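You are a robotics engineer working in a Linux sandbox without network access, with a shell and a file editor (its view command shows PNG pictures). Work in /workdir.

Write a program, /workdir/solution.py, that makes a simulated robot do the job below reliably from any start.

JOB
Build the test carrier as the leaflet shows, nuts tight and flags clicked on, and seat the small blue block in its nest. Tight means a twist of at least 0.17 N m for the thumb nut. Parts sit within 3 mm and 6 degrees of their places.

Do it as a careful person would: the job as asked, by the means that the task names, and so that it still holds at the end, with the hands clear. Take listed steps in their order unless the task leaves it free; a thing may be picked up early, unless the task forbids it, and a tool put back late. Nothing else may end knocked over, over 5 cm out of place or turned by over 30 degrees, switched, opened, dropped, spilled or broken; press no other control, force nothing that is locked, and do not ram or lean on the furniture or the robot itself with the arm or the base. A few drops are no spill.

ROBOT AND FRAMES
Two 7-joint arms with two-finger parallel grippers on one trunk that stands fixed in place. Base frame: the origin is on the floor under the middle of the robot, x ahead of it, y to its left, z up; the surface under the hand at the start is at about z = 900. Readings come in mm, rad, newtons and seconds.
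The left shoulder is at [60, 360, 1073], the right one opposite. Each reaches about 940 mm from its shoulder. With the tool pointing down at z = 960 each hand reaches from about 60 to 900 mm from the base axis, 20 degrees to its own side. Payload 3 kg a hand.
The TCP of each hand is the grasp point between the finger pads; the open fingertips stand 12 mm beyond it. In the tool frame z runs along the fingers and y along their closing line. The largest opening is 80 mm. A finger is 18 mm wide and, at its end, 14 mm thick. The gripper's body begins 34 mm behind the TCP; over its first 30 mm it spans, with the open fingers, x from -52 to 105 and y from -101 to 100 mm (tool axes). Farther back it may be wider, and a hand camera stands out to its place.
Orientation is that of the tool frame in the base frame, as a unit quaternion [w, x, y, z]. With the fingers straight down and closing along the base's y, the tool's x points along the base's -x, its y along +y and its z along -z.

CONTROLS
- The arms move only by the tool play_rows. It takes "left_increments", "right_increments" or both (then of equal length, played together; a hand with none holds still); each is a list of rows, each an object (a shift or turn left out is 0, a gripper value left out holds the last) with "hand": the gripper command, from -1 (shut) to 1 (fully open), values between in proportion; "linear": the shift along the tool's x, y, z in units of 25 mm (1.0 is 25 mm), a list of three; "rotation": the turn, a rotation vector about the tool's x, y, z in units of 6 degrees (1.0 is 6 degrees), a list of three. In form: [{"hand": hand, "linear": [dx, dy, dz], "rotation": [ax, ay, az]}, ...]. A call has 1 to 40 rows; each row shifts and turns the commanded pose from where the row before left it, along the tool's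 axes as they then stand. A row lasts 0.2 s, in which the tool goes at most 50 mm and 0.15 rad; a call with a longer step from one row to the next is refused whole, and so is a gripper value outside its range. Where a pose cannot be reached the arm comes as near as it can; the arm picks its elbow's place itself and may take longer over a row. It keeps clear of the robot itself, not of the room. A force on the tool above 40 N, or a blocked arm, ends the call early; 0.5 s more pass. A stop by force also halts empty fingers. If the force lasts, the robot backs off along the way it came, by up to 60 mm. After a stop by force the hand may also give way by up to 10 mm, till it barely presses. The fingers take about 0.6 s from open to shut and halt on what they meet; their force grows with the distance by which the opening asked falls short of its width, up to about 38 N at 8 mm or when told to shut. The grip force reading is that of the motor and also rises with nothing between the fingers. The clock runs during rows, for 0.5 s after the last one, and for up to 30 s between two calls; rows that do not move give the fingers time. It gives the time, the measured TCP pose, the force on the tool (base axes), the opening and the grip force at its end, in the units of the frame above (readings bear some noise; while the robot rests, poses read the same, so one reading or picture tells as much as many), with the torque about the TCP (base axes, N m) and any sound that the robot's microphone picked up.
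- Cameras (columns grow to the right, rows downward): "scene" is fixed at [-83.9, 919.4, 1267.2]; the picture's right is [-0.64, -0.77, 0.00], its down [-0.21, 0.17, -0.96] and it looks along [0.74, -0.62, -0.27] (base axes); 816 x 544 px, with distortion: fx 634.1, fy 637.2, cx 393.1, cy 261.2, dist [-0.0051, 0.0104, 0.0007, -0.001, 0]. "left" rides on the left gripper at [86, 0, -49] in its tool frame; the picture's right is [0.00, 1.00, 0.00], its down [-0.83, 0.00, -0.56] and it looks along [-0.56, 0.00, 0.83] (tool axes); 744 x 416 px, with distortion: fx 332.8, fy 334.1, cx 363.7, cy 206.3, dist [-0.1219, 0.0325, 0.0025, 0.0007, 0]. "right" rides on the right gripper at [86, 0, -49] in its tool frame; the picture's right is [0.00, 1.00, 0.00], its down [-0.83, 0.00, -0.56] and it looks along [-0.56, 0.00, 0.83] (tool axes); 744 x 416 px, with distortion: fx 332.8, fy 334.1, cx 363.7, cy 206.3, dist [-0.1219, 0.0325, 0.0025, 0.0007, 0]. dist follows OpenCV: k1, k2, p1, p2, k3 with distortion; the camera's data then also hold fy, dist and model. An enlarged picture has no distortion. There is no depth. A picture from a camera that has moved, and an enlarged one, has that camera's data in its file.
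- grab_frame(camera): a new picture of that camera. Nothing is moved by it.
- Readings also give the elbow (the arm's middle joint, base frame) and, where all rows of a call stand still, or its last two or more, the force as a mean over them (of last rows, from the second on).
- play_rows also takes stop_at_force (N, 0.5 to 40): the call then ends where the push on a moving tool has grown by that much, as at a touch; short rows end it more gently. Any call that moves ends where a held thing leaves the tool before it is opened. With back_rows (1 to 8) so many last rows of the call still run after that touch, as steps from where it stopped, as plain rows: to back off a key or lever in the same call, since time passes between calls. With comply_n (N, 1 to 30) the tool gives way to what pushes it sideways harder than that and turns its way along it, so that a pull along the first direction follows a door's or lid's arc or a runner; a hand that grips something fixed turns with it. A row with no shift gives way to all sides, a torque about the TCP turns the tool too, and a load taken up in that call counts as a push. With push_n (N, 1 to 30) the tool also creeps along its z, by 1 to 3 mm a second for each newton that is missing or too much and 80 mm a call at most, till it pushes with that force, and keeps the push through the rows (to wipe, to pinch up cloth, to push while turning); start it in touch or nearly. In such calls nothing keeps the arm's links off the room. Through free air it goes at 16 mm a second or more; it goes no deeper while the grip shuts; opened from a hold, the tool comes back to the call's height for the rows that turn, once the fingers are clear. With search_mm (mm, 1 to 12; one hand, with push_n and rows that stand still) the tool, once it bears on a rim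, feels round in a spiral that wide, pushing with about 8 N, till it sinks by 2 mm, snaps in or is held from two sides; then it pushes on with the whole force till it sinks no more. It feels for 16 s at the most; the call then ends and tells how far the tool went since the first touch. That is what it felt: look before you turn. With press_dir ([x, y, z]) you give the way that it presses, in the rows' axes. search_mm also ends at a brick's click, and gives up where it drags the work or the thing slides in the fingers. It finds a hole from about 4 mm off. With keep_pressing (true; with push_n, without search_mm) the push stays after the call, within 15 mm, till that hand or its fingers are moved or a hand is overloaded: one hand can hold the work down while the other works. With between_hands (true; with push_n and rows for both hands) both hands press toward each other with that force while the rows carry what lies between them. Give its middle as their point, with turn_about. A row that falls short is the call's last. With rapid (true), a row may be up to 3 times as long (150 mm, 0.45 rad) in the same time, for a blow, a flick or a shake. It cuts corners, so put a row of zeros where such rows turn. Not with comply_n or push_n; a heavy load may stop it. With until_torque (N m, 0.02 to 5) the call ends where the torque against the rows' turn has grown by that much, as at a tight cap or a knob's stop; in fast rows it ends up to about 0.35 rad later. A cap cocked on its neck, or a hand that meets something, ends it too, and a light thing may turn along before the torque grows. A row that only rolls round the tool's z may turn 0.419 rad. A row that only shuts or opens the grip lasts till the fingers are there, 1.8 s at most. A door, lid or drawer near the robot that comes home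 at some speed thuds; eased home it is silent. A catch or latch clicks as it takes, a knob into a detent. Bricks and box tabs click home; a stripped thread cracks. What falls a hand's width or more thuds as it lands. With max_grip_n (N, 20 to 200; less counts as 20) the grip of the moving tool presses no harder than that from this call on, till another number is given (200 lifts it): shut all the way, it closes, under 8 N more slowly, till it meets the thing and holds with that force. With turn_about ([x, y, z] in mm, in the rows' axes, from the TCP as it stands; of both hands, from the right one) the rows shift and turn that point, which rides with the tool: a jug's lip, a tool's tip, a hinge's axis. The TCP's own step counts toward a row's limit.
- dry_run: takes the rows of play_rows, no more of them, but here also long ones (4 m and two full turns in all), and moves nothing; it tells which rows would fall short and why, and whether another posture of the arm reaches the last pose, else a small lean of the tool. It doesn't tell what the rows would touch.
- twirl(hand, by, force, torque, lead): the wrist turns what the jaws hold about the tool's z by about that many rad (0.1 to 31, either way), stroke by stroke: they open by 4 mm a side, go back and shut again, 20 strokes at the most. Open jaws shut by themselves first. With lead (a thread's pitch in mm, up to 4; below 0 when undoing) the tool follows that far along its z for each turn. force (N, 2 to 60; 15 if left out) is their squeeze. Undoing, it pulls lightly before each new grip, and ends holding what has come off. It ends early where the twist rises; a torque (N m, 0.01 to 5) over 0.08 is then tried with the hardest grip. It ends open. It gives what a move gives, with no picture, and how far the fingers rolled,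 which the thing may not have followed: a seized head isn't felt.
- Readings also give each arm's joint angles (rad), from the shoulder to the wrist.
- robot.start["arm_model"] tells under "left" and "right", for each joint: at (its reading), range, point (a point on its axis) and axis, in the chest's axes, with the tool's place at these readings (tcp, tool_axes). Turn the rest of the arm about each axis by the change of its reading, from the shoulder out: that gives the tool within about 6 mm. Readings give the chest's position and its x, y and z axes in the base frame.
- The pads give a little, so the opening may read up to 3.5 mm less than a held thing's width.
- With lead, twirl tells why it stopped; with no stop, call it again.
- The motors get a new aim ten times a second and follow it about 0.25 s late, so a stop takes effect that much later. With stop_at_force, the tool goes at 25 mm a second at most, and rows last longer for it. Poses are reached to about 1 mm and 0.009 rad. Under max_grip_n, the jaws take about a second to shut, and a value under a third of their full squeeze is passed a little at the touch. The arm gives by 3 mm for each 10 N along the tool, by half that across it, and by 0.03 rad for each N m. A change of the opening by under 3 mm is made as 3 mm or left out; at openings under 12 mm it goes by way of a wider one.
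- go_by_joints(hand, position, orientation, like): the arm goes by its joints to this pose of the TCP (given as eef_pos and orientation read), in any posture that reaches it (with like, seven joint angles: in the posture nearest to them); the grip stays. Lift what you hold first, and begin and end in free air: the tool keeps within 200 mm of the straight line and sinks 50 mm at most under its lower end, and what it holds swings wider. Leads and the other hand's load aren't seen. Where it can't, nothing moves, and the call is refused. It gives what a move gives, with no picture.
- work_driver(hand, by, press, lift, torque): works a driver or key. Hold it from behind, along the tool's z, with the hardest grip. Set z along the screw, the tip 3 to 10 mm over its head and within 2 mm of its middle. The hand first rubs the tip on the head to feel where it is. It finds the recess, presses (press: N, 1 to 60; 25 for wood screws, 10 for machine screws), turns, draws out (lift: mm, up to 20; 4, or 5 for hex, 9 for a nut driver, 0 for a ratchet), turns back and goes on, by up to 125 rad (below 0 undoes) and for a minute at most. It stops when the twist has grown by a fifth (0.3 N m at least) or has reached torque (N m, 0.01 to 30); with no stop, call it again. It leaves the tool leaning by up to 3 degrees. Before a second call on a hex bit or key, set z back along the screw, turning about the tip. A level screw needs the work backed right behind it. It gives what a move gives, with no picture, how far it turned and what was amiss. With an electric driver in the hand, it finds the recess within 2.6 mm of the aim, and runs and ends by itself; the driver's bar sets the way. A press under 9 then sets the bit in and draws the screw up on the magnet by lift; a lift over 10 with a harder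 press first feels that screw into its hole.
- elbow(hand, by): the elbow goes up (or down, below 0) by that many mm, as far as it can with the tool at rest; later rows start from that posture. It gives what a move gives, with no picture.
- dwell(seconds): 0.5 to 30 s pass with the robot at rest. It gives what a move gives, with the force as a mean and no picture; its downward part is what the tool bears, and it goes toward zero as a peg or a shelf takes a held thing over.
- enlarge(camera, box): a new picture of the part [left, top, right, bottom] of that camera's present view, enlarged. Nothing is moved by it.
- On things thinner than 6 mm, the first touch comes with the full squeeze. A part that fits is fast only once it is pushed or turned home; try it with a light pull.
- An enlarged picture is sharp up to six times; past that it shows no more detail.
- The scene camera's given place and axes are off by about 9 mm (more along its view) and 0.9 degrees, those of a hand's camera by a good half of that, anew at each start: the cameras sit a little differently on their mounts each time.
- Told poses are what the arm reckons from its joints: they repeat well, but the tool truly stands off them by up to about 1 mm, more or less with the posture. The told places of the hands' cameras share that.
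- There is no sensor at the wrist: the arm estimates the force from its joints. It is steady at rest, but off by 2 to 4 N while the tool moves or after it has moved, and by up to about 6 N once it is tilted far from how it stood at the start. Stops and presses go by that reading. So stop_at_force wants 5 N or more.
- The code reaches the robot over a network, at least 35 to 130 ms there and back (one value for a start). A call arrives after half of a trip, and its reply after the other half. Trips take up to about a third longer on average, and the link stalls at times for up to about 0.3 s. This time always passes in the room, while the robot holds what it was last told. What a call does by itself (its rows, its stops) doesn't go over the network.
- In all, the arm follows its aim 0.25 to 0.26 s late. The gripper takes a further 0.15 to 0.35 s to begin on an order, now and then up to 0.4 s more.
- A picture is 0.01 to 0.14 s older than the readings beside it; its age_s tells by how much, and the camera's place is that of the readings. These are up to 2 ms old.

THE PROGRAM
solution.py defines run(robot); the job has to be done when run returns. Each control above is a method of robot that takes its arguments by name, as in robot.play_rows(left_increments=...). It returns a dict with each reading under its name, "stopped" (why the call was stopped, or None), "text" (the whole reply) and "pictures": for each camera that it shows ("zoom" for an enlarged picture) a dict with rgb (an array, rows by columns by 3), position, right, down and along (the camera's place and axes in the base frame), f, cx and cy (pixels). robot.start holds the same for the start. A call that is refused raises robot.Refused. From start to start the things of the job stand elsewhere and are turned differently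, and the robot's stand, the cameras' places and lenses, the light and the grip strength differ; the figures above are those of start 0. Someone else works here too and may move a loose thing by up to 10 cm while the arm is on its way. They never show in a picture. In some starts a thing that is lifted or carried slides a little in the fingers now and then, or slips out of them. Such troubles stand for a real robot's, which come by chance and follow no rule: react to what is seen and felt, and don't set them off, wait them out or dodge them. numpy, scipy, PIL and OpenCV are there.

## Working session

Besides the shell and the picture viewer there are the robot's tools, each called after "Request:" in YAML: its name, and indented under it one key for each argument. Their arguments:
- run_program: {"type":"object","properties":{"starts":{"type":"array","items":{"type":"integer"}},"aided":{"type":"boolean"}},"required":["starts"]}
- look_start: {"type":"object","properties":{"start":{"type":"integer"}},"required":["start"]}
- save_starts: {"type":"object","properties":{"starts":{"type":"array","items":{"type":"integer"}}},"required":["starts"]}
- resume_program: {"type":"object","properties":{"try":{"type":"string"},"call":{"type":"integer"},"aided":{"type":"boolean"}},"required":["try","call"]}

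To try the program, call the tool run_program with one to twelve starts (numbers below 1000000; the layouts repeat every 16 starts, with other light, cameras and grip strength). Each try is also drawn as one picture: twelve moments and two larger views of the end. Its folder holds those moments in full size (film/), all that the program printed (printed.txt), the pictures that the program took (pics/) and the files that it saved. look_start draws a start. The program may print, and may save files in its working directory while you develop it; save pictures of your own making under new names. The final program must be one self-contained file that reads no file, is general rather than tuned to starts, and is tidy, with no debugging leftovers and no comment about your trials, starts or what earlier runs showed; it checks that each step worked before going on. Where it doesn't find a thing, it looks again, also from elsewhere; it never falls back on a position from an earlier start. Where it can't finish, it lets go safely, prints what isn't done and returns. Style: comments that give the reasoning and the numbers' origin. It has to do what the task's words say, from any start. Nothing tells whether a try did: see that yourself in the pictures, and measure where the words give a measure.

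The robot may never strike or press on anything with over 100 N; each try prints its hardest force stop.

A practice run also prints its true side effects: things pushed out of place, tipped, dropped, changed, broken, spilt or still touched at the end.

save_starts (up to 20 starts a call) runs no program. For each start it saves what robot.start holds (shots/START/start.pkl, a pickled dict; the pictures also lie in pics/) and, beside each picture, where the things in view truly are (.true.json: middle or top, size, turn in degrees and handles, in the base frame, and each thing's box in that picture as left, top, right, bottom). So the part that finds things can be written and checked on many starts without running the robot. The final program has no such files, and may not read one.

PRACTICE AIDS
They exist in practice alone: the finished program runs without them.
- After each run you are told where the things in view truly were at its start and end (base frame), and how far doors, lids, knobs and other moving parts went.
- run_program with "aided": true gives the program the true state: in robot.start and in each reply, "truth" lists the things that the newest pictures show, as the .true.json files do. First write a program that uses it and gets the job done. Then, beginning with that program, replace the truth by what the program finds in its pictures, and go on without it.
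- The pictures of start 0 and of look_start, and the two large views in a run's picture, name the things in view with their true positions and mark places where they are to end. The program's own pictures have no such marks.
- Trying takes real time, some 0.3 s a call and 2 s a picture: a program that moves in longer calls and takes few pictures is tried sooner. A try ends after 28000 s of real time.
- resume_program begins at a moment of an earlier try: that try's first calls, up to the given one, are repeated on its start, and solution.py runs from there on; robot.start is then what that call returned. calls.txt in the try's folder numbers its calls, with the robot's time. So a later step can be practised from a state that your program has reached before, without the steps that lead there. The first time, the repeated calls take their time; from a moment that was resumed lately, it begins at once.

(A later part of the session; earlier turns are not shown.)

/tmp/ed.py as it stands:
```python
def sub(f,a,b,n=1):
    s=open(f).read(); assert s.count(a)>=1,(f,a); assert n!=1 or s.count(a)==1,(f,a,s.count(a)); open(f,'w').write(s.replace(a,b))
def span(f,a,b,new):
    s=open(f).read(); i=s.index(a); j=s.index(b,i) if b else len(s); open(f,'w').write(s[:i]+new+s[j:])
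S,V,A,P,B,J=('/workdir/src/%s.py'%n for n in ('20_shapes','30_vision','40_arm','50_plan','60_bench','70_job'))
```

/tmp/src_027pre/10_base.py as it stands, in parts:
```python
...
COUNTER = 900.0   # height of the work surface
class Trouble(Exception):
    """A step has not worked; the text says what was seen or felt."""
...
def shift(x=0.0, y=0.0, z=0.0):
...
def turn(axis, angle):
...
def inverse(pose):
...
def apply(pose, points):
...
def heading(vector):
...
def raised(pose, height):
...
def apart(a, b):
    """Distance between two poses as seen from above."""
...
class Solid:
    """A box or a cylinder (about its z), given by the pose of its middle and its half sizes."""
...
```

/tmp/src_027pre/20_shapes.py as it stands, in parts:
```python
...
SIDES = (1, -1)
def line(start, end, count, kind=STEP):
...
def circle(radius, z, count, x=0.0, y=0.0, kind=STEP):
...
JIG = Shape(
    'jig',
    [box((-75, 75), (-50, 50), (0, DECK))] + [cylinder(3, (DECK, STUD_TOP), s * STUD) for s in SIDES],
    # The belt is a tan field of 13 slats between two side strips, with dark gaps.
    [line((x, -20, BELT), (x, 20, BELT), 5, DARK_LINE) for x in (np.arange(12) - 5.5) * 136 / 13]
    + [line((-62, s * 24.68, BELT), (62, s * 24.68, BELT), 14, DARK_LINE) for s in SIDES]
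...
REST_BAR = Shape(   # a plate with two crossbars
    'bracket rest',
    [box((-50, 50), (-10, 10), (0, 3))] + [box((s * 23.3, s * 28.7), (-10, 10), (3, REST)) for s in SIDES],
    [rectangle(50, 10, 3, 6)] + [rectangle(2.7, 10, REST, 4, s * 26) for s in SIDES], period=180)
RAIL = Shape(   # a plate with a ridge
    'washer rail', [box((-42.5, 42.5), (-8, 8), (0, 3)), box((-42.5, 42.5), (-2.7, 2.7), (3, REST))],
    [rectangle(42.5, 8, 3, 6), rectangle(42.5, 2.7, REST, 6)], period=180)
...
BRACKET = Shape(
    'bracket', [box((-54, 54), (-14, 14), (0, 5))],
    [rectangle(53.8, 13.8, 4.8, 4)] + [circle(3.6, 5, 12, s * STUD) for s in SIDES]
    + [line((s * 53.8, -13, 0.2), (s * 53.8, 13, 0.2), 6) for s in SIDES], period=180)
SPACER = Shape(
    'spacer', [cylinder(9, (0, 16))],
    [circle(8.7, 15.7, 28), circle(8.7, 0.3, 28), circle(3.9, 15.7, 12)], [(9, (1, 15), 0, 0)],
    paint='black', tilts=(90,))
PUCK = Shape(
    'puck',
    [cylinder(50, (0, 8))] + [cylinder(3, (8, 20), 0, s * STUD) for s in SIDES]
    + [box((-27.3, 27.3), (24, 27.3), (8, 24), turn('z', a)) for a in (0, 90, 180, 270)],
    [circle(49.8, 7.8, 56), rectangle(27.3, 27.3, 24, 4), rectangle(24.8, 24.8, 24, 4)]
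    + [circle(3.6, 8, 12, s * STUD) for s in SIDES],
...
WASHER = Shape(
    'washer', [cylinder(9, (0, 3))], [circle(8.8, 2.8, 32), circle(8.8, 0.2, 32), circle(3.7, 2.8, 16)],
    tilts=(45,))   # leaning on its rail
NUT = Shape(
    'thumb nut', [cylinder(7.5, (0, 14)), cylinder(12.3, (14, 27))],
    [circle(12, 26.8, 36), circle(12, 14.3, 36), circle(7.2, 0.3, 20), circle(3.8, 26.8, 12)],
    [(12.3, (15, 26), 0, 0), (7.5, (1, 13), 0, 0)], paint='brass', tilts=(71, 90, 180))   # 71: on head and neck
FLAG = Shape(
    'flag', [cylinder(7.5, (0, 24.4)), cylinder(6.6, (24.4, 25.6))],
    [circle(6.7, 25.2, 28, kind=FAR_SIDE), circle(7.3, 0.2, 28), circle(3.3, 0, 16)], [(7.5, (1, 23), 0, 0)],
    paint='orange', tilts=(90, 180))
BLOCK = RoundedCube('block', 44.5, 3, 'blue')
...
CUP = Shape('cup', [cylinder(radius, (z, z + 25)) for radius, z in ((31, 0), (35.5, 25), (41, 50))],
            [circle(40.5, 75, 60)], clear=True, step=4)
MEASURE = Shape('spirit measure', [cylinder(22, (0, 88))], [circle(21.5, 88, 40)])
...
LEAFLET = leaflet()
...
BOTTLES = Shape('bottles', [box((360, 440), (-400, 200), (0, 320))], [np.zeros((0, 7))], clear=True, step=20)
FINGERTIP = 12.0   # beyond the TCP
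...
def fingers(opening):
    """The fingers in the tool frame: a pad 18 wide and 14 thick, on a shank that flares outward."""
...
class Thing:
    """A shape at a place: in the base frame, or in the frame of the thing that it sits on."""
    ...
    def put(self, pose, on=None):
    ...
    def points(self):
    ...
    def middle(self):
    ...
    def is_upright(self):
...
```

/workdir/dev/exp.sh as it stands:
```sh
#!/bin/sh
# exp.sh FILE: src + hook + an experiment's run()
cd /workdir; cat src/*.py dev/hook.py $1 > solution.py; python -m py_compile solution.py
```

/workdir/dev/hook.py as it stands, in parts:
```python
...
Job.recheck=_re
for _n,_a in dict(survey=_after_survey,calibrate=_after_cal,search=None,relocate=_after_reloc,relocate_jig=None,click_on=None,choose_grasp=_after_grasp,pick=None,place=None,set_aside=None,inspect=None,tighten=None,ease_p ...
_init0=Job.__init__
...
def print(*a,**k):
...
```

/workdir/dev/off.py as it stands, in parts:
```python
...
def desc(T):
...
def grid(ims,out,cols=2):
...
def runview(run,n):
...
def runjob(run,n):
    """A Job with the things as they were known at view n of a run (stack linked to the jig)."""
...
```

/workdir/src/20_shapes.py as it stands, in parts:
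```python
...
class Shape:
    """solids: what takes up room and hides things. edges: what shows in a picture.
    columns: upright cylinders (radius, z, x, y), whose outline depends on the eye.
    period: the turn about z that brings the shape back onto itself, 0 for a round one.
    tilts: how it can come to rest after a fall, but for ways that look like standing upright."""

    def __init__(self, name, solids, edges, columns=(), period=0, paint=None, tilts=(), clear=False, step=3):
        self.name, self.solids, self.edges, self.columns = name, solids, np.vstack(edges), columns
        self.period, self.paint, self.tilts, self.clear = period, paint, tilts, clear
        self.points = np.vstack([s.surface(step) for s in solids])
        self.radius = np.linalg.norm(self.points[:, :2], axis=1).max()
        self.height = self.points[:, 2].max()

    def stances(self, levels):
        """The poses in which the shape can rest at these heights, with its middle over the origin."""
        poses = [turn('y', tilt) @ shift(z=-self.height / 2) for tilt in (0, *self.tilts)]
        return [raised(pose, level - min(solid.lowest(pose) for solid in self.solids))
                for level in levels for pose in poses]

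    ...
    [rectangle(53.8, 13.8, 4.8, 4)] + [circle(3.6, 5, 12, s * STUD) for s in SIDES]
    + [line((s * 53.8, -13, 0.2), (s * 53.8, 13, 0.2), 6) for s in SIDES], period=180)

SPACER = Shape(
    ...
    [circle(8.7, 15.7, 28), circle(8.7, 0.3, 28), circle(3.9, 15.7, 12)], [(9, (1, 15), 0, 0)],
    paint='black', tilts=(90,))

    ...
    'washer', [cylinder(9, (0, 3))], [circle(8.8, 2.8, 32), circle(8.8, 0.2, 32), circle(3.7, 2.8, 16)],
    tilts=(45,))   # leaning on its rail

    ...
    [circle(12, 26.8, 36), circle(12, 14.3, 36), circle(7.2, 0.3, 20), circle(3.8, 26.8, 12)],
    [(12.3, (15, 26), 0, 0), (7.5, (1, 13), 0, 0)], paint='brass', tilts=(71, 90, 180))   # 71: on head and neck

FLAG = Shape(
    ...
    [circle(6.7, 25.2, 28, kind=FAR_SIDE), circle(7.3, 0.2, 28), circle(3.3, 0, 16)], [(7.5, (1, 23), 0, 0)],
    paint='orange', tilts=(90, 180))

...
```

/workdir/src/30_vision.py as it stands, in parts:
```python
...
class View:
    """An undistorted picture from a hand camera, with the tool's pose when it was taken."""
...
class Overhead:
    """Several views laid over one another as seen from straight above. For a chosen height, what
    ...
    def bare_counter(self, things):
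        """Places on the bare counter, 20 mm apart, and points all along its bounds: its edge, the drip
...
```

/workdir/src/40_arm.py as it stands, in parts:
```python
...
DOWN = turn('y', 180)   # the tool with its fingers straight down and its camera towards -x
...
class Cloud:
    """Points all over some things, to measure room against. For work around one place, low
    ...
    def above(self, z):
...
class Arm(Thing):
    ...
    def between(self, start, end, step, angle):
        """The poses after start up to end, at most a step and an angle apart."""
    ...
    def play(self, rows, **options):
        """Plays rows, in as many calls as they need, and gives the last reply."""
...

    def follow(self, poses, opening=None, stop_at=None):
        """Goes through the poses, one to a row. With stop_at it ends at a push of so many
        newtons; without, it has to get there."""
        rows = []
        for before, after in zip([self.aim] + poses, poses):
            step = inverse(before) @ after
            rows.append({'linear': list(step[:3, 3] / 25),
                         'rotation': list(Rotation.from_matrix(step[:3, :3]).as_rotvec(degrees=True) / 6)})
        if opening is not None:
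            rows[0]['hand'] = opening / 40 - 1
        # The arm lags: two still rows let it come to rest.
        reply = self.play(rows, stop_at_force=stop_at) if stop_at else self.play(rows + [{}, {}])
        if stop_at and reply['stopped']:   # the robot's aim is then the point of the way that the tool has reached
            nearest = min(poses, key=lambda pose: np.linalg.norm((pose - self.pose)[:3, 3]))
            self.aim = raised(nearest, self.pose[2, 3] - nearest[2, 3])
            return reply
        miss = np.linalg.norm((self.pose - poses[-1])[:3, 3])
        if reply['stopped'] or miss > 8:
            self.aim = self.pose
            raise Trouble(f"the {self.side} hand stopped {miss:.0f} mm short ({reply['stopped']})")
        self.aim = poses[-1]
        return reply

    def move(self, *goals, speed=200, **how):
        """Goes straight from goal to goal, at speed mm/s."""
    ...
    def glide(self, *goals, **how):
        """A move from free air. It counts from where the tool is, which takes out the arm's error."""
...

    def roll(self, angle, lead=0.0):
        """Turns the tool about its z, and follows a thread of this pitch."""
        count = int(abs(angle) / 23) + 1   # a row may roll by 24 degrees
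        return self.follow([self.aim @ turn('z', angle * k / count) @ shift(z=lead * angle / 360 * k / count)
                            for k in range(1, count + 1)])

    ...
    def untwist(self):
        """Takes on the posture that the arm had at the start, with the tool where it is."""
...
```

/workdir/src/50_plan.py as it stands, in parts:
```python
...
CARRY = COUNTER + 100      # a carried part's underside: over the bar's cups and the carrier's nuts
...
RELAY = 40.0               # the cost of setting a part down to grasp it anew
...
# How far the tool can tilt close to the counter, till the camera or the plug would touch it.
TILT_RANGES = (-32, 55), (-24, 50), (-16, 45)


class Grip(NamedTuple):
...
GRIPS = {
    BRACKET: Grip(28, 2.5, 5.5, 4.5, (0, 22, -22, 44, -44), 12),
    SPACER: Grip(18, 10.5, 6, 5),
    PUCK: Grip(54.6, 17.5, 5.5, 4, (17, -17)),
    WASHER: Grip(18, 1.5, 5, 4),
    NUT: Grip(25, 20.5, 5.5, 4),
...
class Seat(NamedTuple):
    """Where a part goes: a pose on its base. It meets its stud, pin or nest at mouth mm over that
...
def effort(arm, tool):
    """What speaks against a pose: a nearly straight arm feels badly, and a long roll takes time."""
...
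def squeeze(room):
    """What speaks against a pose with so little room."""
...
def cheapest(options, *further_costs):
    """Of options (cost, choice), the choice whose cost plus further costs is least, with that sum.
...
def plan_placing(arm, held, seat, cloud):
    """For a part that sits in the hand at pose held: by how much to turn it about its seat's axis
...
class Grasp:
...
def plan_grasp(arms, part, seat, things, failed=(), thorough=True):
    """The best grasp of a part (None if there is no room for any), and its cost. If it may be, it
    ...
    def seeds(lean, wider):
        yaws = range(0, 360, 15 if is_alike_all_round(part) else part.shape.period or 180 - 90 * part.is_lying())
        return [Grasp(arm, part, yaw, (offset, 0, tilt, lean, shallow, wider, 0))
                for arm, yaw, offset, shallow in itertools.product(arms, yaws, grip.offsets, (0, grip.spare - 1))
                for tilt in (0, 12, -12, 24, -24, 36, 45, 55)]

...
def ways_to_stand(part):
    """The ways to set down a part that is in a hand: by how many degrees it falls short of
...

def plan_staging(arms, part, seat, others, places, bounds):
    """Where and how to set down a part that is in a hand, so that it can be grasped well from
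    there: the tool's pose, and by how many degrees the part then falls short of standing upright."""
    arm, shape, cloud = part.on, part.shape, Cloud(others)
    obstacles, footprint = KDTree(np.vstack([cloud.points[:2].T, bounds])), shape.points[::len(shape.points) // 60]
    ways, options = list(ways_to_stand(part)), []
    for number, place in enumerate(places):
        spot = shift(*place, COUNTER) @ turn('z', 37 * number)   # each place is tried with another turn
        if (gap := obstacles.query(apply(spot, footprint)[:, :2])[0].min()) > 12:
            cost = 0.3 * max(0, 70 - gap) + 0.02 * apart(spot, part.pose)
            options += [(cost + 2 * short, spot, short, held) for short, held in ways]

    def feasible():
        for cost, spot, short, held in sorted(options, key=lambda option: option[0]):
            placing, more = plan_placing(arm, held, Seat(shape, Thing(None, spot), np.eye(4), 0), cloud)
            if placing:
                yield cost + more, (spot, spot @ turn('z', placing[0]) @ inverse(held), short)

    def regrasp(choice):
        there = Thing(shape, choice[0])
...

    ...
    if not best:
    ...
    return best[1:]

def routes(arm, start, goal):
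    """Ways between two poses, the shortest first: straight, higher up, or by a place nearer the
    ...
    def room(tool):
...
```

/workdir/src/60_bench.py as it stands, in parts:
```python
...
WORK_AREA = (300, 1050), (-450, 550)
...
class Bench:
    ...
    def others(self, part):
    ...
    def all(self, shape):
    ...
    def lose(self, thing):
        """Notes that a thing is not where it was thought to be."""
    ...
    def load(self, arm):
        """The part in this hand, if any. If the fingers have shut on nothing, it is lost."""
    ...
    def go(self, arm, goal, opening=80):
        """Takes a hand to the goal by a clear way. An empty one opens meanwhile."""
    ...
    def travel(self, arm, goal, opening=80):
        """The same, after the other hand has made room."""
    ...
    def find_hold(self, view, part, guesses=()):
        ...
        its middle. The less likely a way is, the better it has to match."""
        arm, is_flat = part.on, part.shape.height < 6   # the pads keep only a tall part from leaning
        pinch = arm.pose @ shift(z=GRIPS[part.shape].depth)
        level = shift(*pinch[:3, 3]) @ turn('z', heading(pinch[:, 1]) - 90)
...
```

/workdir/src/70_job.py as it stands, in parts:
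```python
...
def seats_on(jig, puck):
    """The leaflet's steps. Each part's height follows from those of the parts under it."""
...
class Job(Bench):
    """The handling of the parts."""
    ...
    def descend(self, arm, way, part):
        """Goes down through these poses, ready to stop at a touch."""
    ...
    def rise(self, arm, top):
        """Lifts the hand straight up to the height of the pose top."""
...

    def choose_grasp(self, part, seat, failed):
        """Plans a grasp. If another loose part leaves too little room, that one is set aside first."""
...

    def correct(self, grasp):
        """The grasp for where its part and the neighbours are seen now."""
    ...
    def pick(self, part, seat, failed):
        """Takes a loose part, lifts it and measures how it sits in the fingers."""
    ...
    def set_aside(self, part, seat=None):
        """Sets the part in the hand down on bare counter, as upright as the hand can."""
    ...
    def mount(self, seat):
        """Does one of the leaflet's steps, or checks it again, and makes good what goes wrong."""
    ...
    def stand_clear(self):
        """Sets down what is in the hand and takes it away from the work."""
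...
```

```bash
cd /workdir; export OMP_NUM_THREADS=1 OPENBLAS_NUM_THREADS=1; python - <<'E'
exec(open('/tmp/ed.py').read())
# stances as poses
sub(S,'''    tilts: how it can come to rest after a fall, but for ways that look like standing upright."""''',
      '''    tilts: how it can come to rest after a fall (axis, angle), but for ways that look upright."""''')
sub(S,"poses = [turn('y', tilt) @ shift(z=-self.height / 2) for tilt in (0, *self.tilts)]","poses = [turn(*tilt) @ shift(z=-self.height / 2) for tilt in (('y', 0), *self.tilts)]")
sub(S,'''(s * 53.8, 13, 0.2), 6) for s in SIDES], period=180)''','''(s * 53.8, 13, 0.2), 6) for s in SIDES],
    period=180, tilts=[('x', 30), ('x', -30)])   # leaning on its rest''')
sub(S,"paint='black', tilts=(90,))","paint='black', tilts=[('y', 90)])")
sub(S,"tilts=(45,))","tilts=[('y', 45)])")
sub(S,"paint='brass', tilts=(71, 90, 180))   # 71: on head and neck","paint='brass',\n    tilts=[('y', 71), ('y', 90), ('y', 180)])   # at 71 degrees it lies on its head and neck")
sub(S,"tilts=(90, 180))","tilts=[('y', 90), ('y', 180)])")
sub(S,'''        self.height = self.points[:, 2].max()
''','''        self.height = self.points[:, 2].max()
        self.is_flat = self.height < 6
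''')
sub(B,'''        arm, is_flat = part.on, part.shape.height < 6   # the pads keep only a tall part from leaning
''','''        arm, is_flat = part.on, part.shape.is_flat   # the pads keep only a tall part from leaning
''')
span(P,'def plan_staging(','def routes(','''class Floor:
    """The bare counter among some things, as seen from above. Bounds are points along its edge."""

    def __init__(self, things, bounds):
        self.obstacles = KDTree(np.vstack([Cloud(things).points[:2].T, bounds]))

    def gaps(self, shape, pose):
        """How far some sixty points of a shape at this pose are from the nearest obstacle."""
        return self.obstacles.query(apply(pose, shape.points[::len(shape.points) // 60])[:, :2])[0]


def regrasp_cost(arms, shape, pose, seat, others):
    """What speaks against a place from which a part is to be grasped. A plain grasp costs up to 10."""
    there = Thing(shape, pose)
    cost = plan_grasp(arms, there, seat, others + [there], thorough=False)[1] - RELAY * (seat is None)
    return np.clip(cost - 10, 0, 10 * RELAY)


def plan_staging(arms, part, seat, others, places, bounds):
    """Where and how to set down a part that is in a hand, so that it can be grasped well from
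    there: the tool's pose, and by how many degrees the part then falls short of standing upright."""
    arm, shape, cloud, floor = part.on, part.shape, Cloud(others), Floor(others, bounds)
    ways, options = list(ways_to_stand(part)), []
    for number, place in enumerate(places):
        spot = shift(*place, COUNTER) @ turn('z', 37 * number)   # each place is tried with another turn
        if (gap := floor.gaps(shape, spot).min()) > 12:
            cost = 0.3 * max(0, 70 - gap) + 0.02 * apart(spot, part.pose)
            options += [(cost + 2 * short, spot, short, held) for short, held in ways]

    def feasible():
        for cost, spot, short, held in sorted(options, key=lambda option: option[0]):
            placing, more = plan_placing(arm, held, Seat(shape, Thing(None, spot), np.eye(4), 0), cloud)
            if placing:
                yield cost + more, (spot, spot @ turn('z', placing[0]) @ inverse(held), short)

    best, _ = cheapest(itertools.islice(feasible(), 40), lambda way: regrasp_cost(arms, shape, way[0], seat, others))
    if not best:
        raise Trouble(f'there is no room to set the {shape.name} down')
    return best[1:]


def plan_drag(arms, part, seat, others, bounds):
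    """How to draw a flat part into the open with the shut fingertips pressed on it: the arm, the
    tool's pose where it touches the part, and the shift. None if there is no way."""
    shape, cloud, floor = part.shape, Cloud(others, part.pose), Floor(others, bounds)
    flat = shift(*part.middle()[:2], COUNTER) @ turn('z', heading(part.pose[:, 0]))
    presses = []
    for arm, offset, yaw, tilt in itertools.product(arms, GRIPS[shape].offsets, range(0, 360, 30), (0, 15, -15, 30)):
        # The fingertips' lowest edge goes over the part's middle line.
        tool = part.pose @ shift(offset, 0, shape.height)
        tool = shift(*tool[:3, 3]) @ turn('z', heading(flat[:, 0]) + yaw) @ turn('y', tilt) @ DOWN
        tool = tool @ shift(8 * np.sign(tilt), 0, -FINGERTIP)
        if arm.room([raised(tool, z) for z in (0, 50, 100)], 2, cloud) > 0:
            presses.append((0.35 * abs(tilt) + 0.25 * abs(offset) + effort(arm, tool), (arm, tool)))

    def feasible():
        for distance, angle in itertools.product((40, 60, 80, 100), range(0, 360, 15)):
            way = distance * (flat @ turn('z', angle))[:3, 0]
            # It may rub along what it touches now, but must not run into anything.
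            touching = [np.sum(floor.gaps(shape, shift(*(way * k / 10)) @ flat) < 3) for k in range(11)]
            if max(touching) <= touching[0] + 2 and touching[-1] <= touching[0] / 2:
                def tightness(press):
                    poses = [shift(*(way * share), ) @ raised(press[1], z) for share, z in ((0.5, 0), (1, 0), (1, 100))]
                    return squeeze(room) if (room := press[0].room(poses, 2, cloud)) > 0 else np.inf

                press, cost = cheapest(presses, tightness)
                if press:
                    yield cost + 0.2 * distance + 3 * touching[-1], (*press, shift(*way))

    best, cost = cheapest(feasible(), lambda drag: regrasp_cost(arms, shape, drag[2] @ flat, seat, others))
    return best


''')
sub(P,"shift(*(way * share), )","shift(*(way * share))")
sub(A,'''    def follow(self, poses, opening=None, stop_at=None):
        """Goes through the poses, one to a row. With stop_at it ends at a push of so many
        newtons; without, it has to get there."""
        rows = []
        for before, after in zip([self.aim] + poses, poses):
            step = inverse(before) @ after
            rows.append({'linear': list(step[:3, 3] / 25),
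                         'rotation': list(Rotation.from_matrix(step[:3, :3]).as_rotvec(degrees=True) / 6)})
''','''    def rows_through(self, poses):
        steps = [inverse(before) @ after for before, after in itertools.pairwise([self.aim] + poses)]
        return [{'linear': list(step[:3, 3] / 25),
                 'rotation': list(Rotation.from_matrix(step[:3, :3]).as_rotvec(degrees=True) / 6)} for step in steps]

    def follow(self, poses, opening=None, stop_at=None):
        """Goes through the poses, one to a row. With stop_at it ends at a push of so many
        newtons; without, it has to get there."""
        rows = self.rows_through(poses)
''')
sub(A,'''    def roll(self, angle, lead=0.0):''','''    def wipe(self, goal, push):
        """Goes to the goal at 15 mm/s, pressing down with so many newtons on what is under the hand."""
        rows = self.rows_through(self.between(self.aim, goal, 3, 7))
        self.play(rows, push_n=push, press_dir=list(-self.aim[2, :3]))
        self.aim = self.pose

    def roll(self, angle, lead=0.0):''')
span(J,'    def choose_grasp(','    def correct(','''    def drag(self, part, seat):
        """Draws a flat part into the open under the shut fingertips, which cling better than the counter."""
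        if not (plan := plan_drag(self.arms, part, seat, self.others(part), self.counter[1])):
            return False
        arm, touch, way = plan
        top = raised(touch, CARRY - COUNTER)
        self.travel(arm, top, 2)
        self.lose(part)
        try:
            arm.glide(top)
            self.descend(arm, [raised(touch, 10)], part)
            arm.move(raised(touch, -5), speed=8, stop_at=5)
            arm.wipe(way @ arm.aim, 7)
            part.put(way @ part.pose)
        finally:
            self.rise(arm, top)
        return True

    def choose_grasp(self, part, seat, failed):
        """Plans a grasp. If another loose part leaves too little room, that one is set aside first."""
        is_leaning = part.shape is BRACKET and not part.is_upright()   # no finger gets at its lower edge
        grasp = None if is_leaning else plan_grasp(self.arms, part, seat, self.things, failed)[0]
        if seat and not is_leaning and (not grasp or grasp.room < 0):
            for other in self.others(part):
                if other.shape in GRIPS and other.on is None and apart(other.pose, part.pose) < 130:
                    freed, _ = plan_grasp(self.arms, part, seat, self.others(other), failed)
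                    if freed and freed.room > 2:
                        self.pick(other, None, failed)
                        self.set_aside(other)
                        return self.choose_grasp(part, seat, failed)
        if not grasp:
            if not (part.shape.is_flat and self.drag(part, seat)):
                self.lose(part)   # a new look may show more room
            raise Trouble(f'there is no room to grasp the {part.shape.name}')
        return grasp

''')
E
cat > /tmp/a4.py <<'E'
exec(open('/workdir/dev/off.py').read())
def counter(run,job):
    V=[runview(run,k) for k in range(8)]
    return Overhead(V,*WORK_AREA,job.all(LEAFLET)).bare_counter([t for t in job.things if t.shape in GRIPS])
ims=[]
for run,n,pose in (('026_start86',14,shift(558.1,238.8,900)@turn('z',1.5)),('026_start76',22,shift(539.5,212,906.8)@turn('z',152)@turn('x',-30))):
    job,v=runjob(run,n); part=Thing(BRACKET,pose); c=counter(run,job); seat=seats_on(job.jig,job.all(PUCK)[0])[0]; t0=time.time()
    p=plan_drag(job.arms,part,seat,job.things,c[1])
    print(run,p and (p[0].side,desc(p[1]@DOWN),p[2][:3,3]),'%.0fs'%(time.time()-t0))
    ims.append(top(job.things,None,x=(360,830),y=(-100,480),k=1.2,extra=[part]+([Thing(BRACKET,p[2]@pose),Thing(fingers(2),p[1])] if p else [])))
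    for q in c[1]: cv2.circle(ims[-1],(int((480-q[1])*1.2),int((830-q[0])*1.2)),1,(0,0,0),-1)
grid(ims,'/tmp/a.png')
E
python /tmp/a4.py
```

```text
026_start86 None 0s
026_start76 ('right', array([538.33, 209.79, 923.13,  62.  ,  -0.  ,   0.  ]), array([-79.95,  -2.79,   0.  ])) 3s
```

View /tmp/a.png

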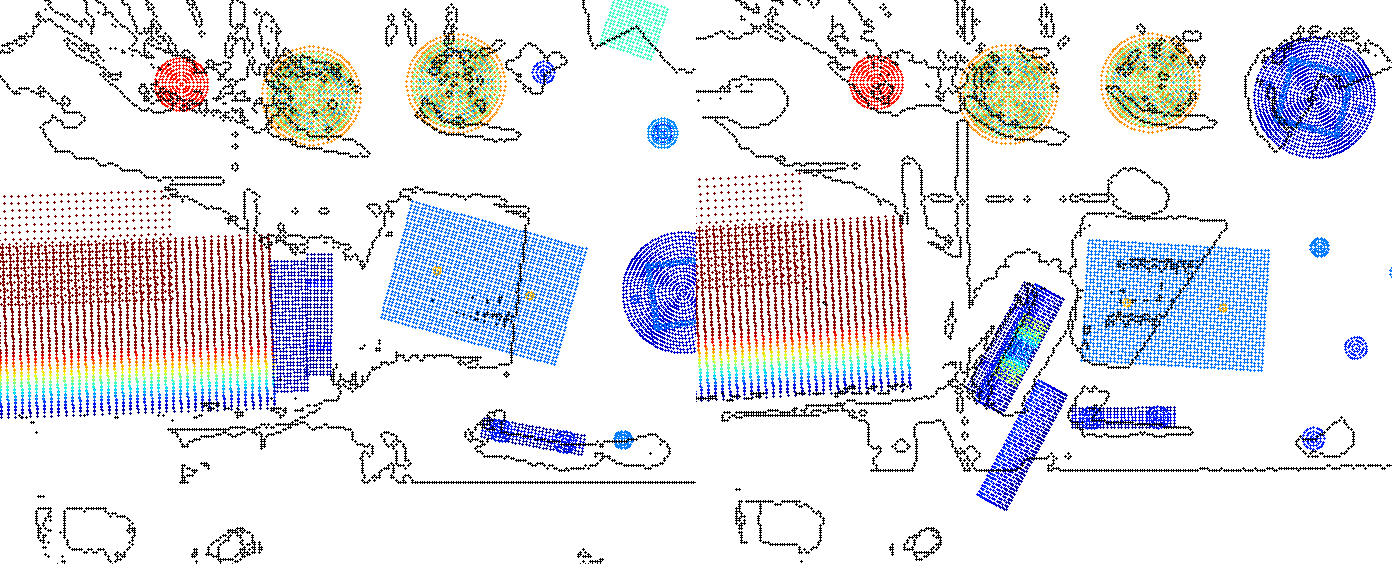

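```bash
cd /workdir; export OMP_NUM_THREADS=1 OPENBLAS_NUM_THREADS=1; python - <<'E'
exec(open('/tmp/ed.py').read())
span(P,'class Floor:','def regrasp_cost(','''def gaps_on_counter(shape, pose, obstacles):
    """How far some sixty points of a shape at this pose are from the obstacles, as seen from above."""
    return obstacles.query(apply(pose, shape.points[::len(shape.points) // 60])[:, :2])[0]


''')
sub(P,'''    arm, shape, cloud, floor = part.on, part.shape, Cloud(others), Floor(others, bounds)
    ways, options = list(ways_to_stand(part)), []
''','''    arm, shape, cloud = part.on, part.shape, Cloud(others)
    obstacles, ways, options = KDTree(np.vstack([cloud.points[:2].T, bounds])), list(ways_to_stand(part)), []
''')
sub(P,"floor.gaps(shape, spot).min()","gaps_on_counter(shape, spot, obstacles).min()")
span(P,'def plan_drag(','def routes(','''def plan_drag(arms, part, seat, others):
    """How to draw a flat part into the open with the shut fingertips pressed on it: the arm, the
    tool's pose where it touches the part, and the shift. None if there is no way."""
    shape, cloud = part.shape, Cloud(others)
    obstacles, counter = KDTree(cloud.points[:2].T), cv2.convexHull(cloud.points[:2].T)   # all stands on it
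    flat = shift(*part.middle()[:2], COUNTER) @ turn('z', heading(part.pose[:, 0]))
    presses = []
    for arm, offset, yaw, tilt in itertools.product(arms, GRIPS[shape].offsets, range(0, 360, 30), TILTS):
        tool = shift(*apply(part.pose, (offset, 0, shape.height))) @ turn('z', heading(flat[:, 0]) + yaw)
        tool = tool @ turn('y', tilt) @ DOWN @ shift(8 * np.sign(tilt), 0, -FINGERTIP)   # the tips' lowest edge
        if arm.room([raised(tool, z) for z in (0, 50, 100)], 2, cloud) > 0:
            presses.append((0.35 * abs(tilt) + 0.25 * abs(offset) + effort(arm, tool), (arm, tool)))

    def tightness(way, press):
        stops = [shift(*(share * way)) @ raised(press[1], z) for share, z in ((0.5, 0), (1, 0), (1, 100))]
        room = press[0].room(stops, 2, cloud)
        return squeeze(room) if room > 0 else np.inf

    def feasible():
        for distance, angle in itertools.product((40, 60, 80, 100), range(0, 360, 15)):
            way = distance * (flat @ turn('z', angle))[:3, 0]
            # It may rub along what it touches now, but must not run into anything.
            touching = [np.sum(gaps_on_counter(shape, shift(*(way * k / 10)) @ flat, obstacles) < 3) for k in range(11)]
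            is_on_counter = cv2.pointPolygonTest(counter, (flat[:3, 3] + way)[:2], False) > 0
            if is_on_counter and max(touching) <= touching[0] + 1:
                press, cost = cheapest(presses, functools.partial(tightness, way))
                if press:
                    yield cost + 0.2 * distance + 3 * touching[-1], (*press, shift(*way))

    return cheapest(feasible(), lambda drag: regrasp_cost(arms, shape, drag[2] @ flat, seat, others))[0]


''')
sub(P,"for tilt in (0, 12, -12, 24, -24, 36, 45, 55)]","for tilt in TILTS]")
sub(P,'''TILT_RANGES = (-32, 55), (-24, 50), (-16, 45)
''','''TILT_RANGES = (-32, 55), (-24, 50), (-16, 45)
TILTS = 0, 12, -12, 24, -24, 36, 45, 55   # those that are tried first
''')
sub(J,"self.others(part), self.counter[1])):","self.others(part))):")
E
sed -i 's/job.things,c\[1\])/job.things)/; s/c=counter(run,job); //; /for q in c\[1\]/d' /tmp/a4.py; python /tmp/a4.py
```

```text
026_start86 ('left', array([514.19, 234.82, 919.14, -88.5 ,  45.  ,   0.  ]), array([-95.88, -28.4 ,   0.  ])) 1s
026_start76 ('right', array([538.33, 209.79, 923.13,  62.  ,  -0.  ,   0.  ]), array([-58.46,  13.5 ,   0.  ])) 6s
```

View /tmp/a.png

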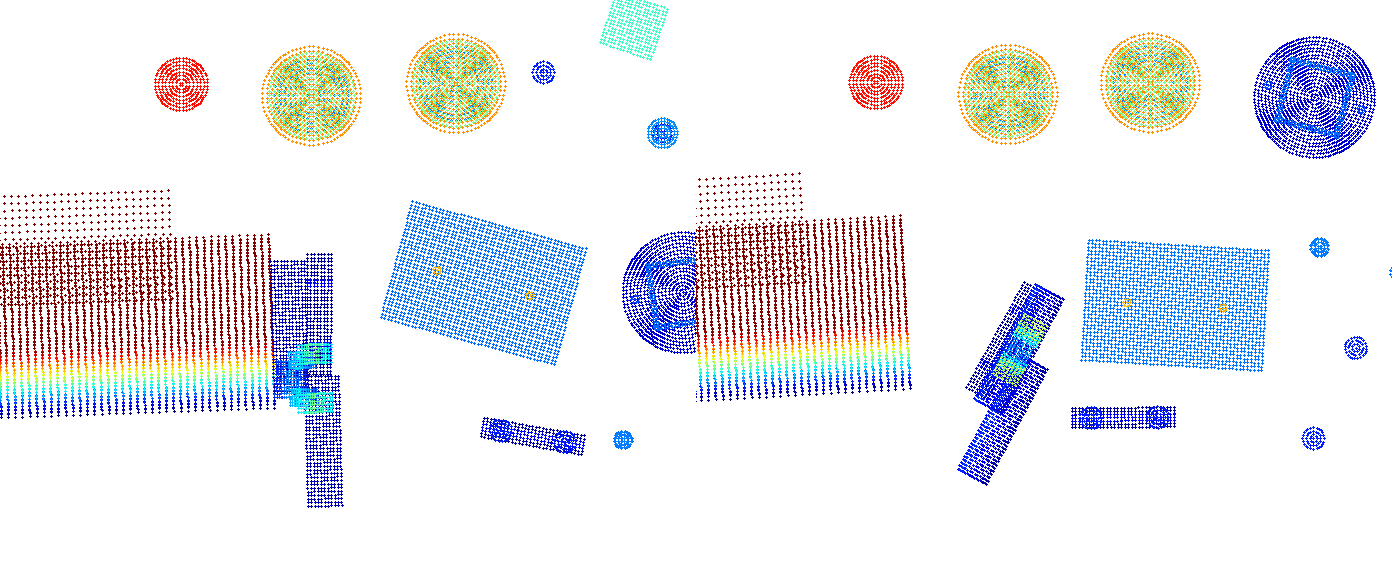

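```bash
cd /workdir; export OMP_NUM_THREADS=1 OPENBLAS_NUM_THREADS=1; python - <<'E'
exec(open('/tmp/ed.py').read())
span(P,'def gaps_on_counter(','def regrasp_cost(','')
sub(P,'''    obstacles, ways, options = KDTree(np.vstack([cloud.points[:2].T, bounds])), list(ways_to_stand(part)), []
''','''    obstacles, footprint = KDTree(np.vstack([cloud.points[:2].T, bounds])), shape.points[::len(shape.points) // 60]
    ways, options = list(ways_to_stand(part)), []
''')
sub(P,"gaps_on_counter(shape, spot, obstacles).min()","obstacles.query(apply(spot, footprint)[:, :2])[0].min()")
sub(P,'''    obstacles, counter = KDTree(cloud.points[:2].T), cv2.convexHull(cloud.points[:2].T)   # all stands on it
    flat = shift(*part.middle()[:2], COUNTER) @ turn('z', heading(part.pose[:, 0]))
''','''    flat = shift(*part.middle()[:2], COUNTER) @ turn('z', heading(part.pose[:, 0]))
    outline = Solid(flat, shape.solids[0].half + (0, 0, 500), shape.solids[0].is_round)   # as seen from above
    counter, obstacles = cv2.convexHull(cloud.points[:2].T), cloud.points.T[outline.distance(cloud.points.T) < 110]
''')
span(P,'''            # It may rub along what''','''                press, cost = cheapest(presses''','''            gaps = [outline.distance(obstacles - way * share).min(initial=15) for share in np.linspace(0, 1, 11)]
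            # It may rub along what it touches now, but must not run into anything or leave the counter.
            is_free = np.all(gaps >= np.minimum(np.maximum.accumulate(gaps), 3) - 1) and gaps[-1] > -1.5
            if is_free and cv2.pointPolygonTest(counter, (flat[:3, 3] + way)[:2], False) > 0:
''')
sub(P,"yield cost + 0.2 * distance + 3 * touching[-1], ","yield cost + 0.2 * distance - gaps[-1], ")
E
python /tmp/a4.py
cat > dev/resume.py <<'E'
# ---- resume harness (dev only): _RUN, _VIEW, _STEPS set before
_N={s.name:s for s in (JIG,REST_BAR,RAIL,BRACKET,SPACER,PUCK,WASHER,NUT,FLAG,BLOCK,CUP,MEASURE,LEAFLET,BOTTLES)}
def _resumed(robot,run,n,lost=()):
    L=lambda k:_pickle.load(open('/workdir/runs/%s/view%03d.pkl'%(run,k),'rb'))
    start=dict(robot.start); first=_pickle.load(open('/workdir/shots/%d/start.pkl'%(int(run.split('start')[1])%16),'rb'))
    for k in first: robot.start.setdefault(k,first[k])
    job=Job(robot); D=[L(k) for k in range(n+1)]; d=D[-1]
    for a in job.arms: a.camera.local=[x for x in D if x['side']==a.side][-1]['mount']
    if job.arms[0].side!=d['side']: job.arms.reverse()
    job.seen=[Thing(_N[a],b) for a,b,c in d['things']]; job.jig,=job.all(JIG)
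    for t,(a,b,c) in zip(job.seen,d['things']):
        if c: t.put(t.pose,job.arms[0])
        elif t is not job.jig and apart(t.pose,job.jig.pose)<45 and t.pose[2,3]>920: t.put(t.pose,job.jig)
    cams={a.side:a.camera for a in job.arms}
    V=[View(x['pic'],x['tool'],cams[x['side']],x['opening']) for x in D[:8]]
    job.counter=Overhead(V,*WORK_AREA,job.all(LEAFLET)).bare_counter([t for t in job.things if t.shape in GRIPS])
    for shape,pose in lost: job.seen.append(Thing(shape,pose)); job.lose(job.seen[-1])
    return job
E
cat > /tmp/e1.py <<'E'
exec(open('/workdir/dev/resume.py').read())
def run(robot):
    try:
        n=int(_os.getcwd().split('start')[-1])
        job=_resumed(robot,*{86:('026_start86',14,[(BRACKET,shift(558,238,900))]),76:('026_start76',22,[(BRACKET,shift(540,212,900))])}[n])
        seat=seats_on(job.jig,job.all(PUCK)[0])[0]
        job.mount(seat); job.stand_clear(); job.go(job.arms[0],raised(job.arms[0].waiting,60)); job.arms[0].untwist(); job.stand_clear()
    except Exception: print(_tb.format_exc())
E
sed -i "s/relocate_jig=None,/relocate_jig=None,drag=None,/" dev/hook.py; dev/exp.sh /tmp/e1.py; sed -n 40,44p runs/026_start86/calls.txt; sed -n 74,77p runs/026_start76/calls.txt
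```

```text
026_start86 ('left', array([514.19, 234.82, 919.14, -88.5 ,  45.  ,   0.  ]), array([-79.97,  -2.09,   0.  ])) 2s
026_start76 ('right', array([538.33, 209.79, 923.13,  62.  ,  -0.  ,   0.  ]), array([-59.96,  -2.09,   0.  ])) 4s
40 85.5 s enlarge
41 91.0 s play_rows
42 91.0 s enlarge
43 126.0 s play_rows
74 164.2 s play_rows
75 164.3 s enlarge
76 188.9 s play_rows
77 189.0 s enlarge
```

Request:
resume_program:
  try: "runs/026_start86"
  call: 42
  aided: true

```text
start 86: the program ran to its end; ended at 264 s after 52 calls; force stops 0; side effects: none; picture: runs/027_start86/film.png
truly, at the start (base frame, mm): belt jig middle [594.0, 76.0, 935.0], turned -105.0 degrees; belt bracket middle [568.0, 214.0, 915.0], turned 0.0 degrees; carrier puck middle [586.0, -89.0, 912.0], turned -172.0 degrees; spacer middle [770.0, 27.0, 908.0], turned -23.0 degrees; washer middle [472.0, 62.0, 914.0], turned -100.0 degrees; spacer middle [492.0, -147.0, 908.0], turned 49.0 degrees; washer middle [462.0, 9.0, 914.0], turned -100.0 degrees; small block middle [808.0, -48.0, 922.0], turned -18.0 degrees; thumb nut middle [719.0, -72.0, 913.0], turned -36.0 degrees; sensor flag middle [463.0, -39.0, 913.0], turned -26.0 degrees; thumb nut middle [555.0, -247.0, 913.0], turned -99.0 degrees; sensor flag middle [671.0, -169.0, 913.0], turned -12.0 degrees; carrier leaflet middle [577.0, 464.0, 1033.0], turned -88.0 degrees; parts rest middle [568.0, 214.0, 906.0], turned 0.0 degrees; spirit measure middle [760.0, 330.0, 944.0], turned -90.0 degrees; plastic cup middle [750.0, 220.0, 938.0], turned -90.0 degrees
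truly, at the end (base frame, mm): belt jig middle [594.0, 76.0, 935.0], turned -105.0 degrees; belt bracket middle [593.0, 76.0, 926.0], turned -105.0 degrees; carrier puck middle [586.0, -89.0, 912.0], turned -172.0 degrees; spacer middle [770.0, 27.0, 908.0], turned -23.0 degrees; washer middle [472.0, 62.0, 914.0], turned -100.0 degrees; spacer middle [492.0, -147.0, 908.0], turned 49.0 degrees; washer middle [462.0, 9.0, 914.0], turned -100.0 degrees; small block middle [808.0, -48.0, 922.0], turned -18.0 degrees; thumb nut middle [719.0, -72.0, 913.0], turned -36.0 degrees; sensor flag middle [463.0, -39.0, 913.0], turned -26.0 degrees; thumb nut middle [555.0, -247.0, 913.0], turned -99.0 degrees; sensor flag middle [671.0, -169.0, 913.0], turned -12.0 degrees; carrier leaflet middle [577.0, 464.0, 1033.0], turned -88.0 degrees
truly, parts that move: main switch turns from 0 (shut) to 90 (open) degrees: 0 at the start, 0 to 0 on the way, 0 at the end
Setback: there is no room to grasp the bracket.
```

Request:
resume_program:
  try: "runs/026_start76"
  call: 75
  aided: true

```text
start 76: the program ran to its end; ended at 340 s after 54 calls; force stops 0; side effects: none; picture: runs/028_start76/film.png
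truly, at the start (base frame, mm): belt jig middle [576.0, 80.0, 935.0], turned -93.0 degrees; belt bracket middle [545.0, 222.0, 915.0], turned -29.0 degrees; carrier puck middle [748.0, -36.0, 912.0], turned -15.0 degrees; spacer middle [663.0, 121.0, 908.0], turned 82.0 degrees; washer middle [481.0, 150.0, 914.0], turned -89.0 degrees; spacer middle [464.0, -34.0, 908.0], turned -176.0 degrees; washer middle [482.0, 96.0, 914.0], turned -89.0 degrees; small block middle [573.0, -164.0, 922.0], turned -74.0 degrees; thumb nut middle [685.0, -255.0, 913.0], turned -179.0 degrees; sensor flag middle [602.0, -105.0, 913.0], turned 118.0 degrees; thumb nut middle [820.0, -207.0, 913.0], turned 21.0 degrees; sensor flag middle [623.0, -39.0, 913.0], turned 67.0 degrees; parts rest middle [545.0, 222.0, 906.0], turned -29.0 degrees; parts rest middle [482.0, 123.0, 906.0], turned 1.0 degrees; plastic cup middle [750.0, 220.0, 938.0], turned -90.0 degrees; spirit measure middle [760.0, 330.0, 944.0], turned -90.0 degrees
truly, at the end (base frame, mm): belt jig middle [576.0, 80.0, 935.0], turned -93.0 degrees; belt bracket middle [576.0, 79.0, 926.0], turned 87.0 degrees; carrier puck middle [748.0, -36.0, 912.0], turned -15.0 degrees; spacer middle [541.0, -71.0, 908.0], turned 19.0 degrees; washer middle [481.0, 150.0, 914.0], turned -89.0 degrees; spacer middle [464.0, -34.0, 908.0], turned -176.0 degrees; washer middle [482.0, 96.0, 914.0], turned -89.0 degrees; small block middle [573.0, -164.0, 922.0], turned -74.0 degrees; thumb nut middle [685.0, -255.0, 913.0], turned -179.0 degrees; sensor flag middle [602.0, -105.0, 913.0], turned 118.0 degrees; thumb nut middle [820.0, -207.0, 913.0], turned 21.0 degrees; sensor flag middle [623.0, -39.0, 913.0], turned 67.0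 degrees; carrier leaflet middle [586.0, 516.0, 1033.0], turned -87.0 degrees
truly, parts that move: main switch turns from 0 (shut) to 90 (open) degrees: 0 at the start, 0 to 0 on the way, 0 at the end
Setback: there is no room to grasp the bracket.
```

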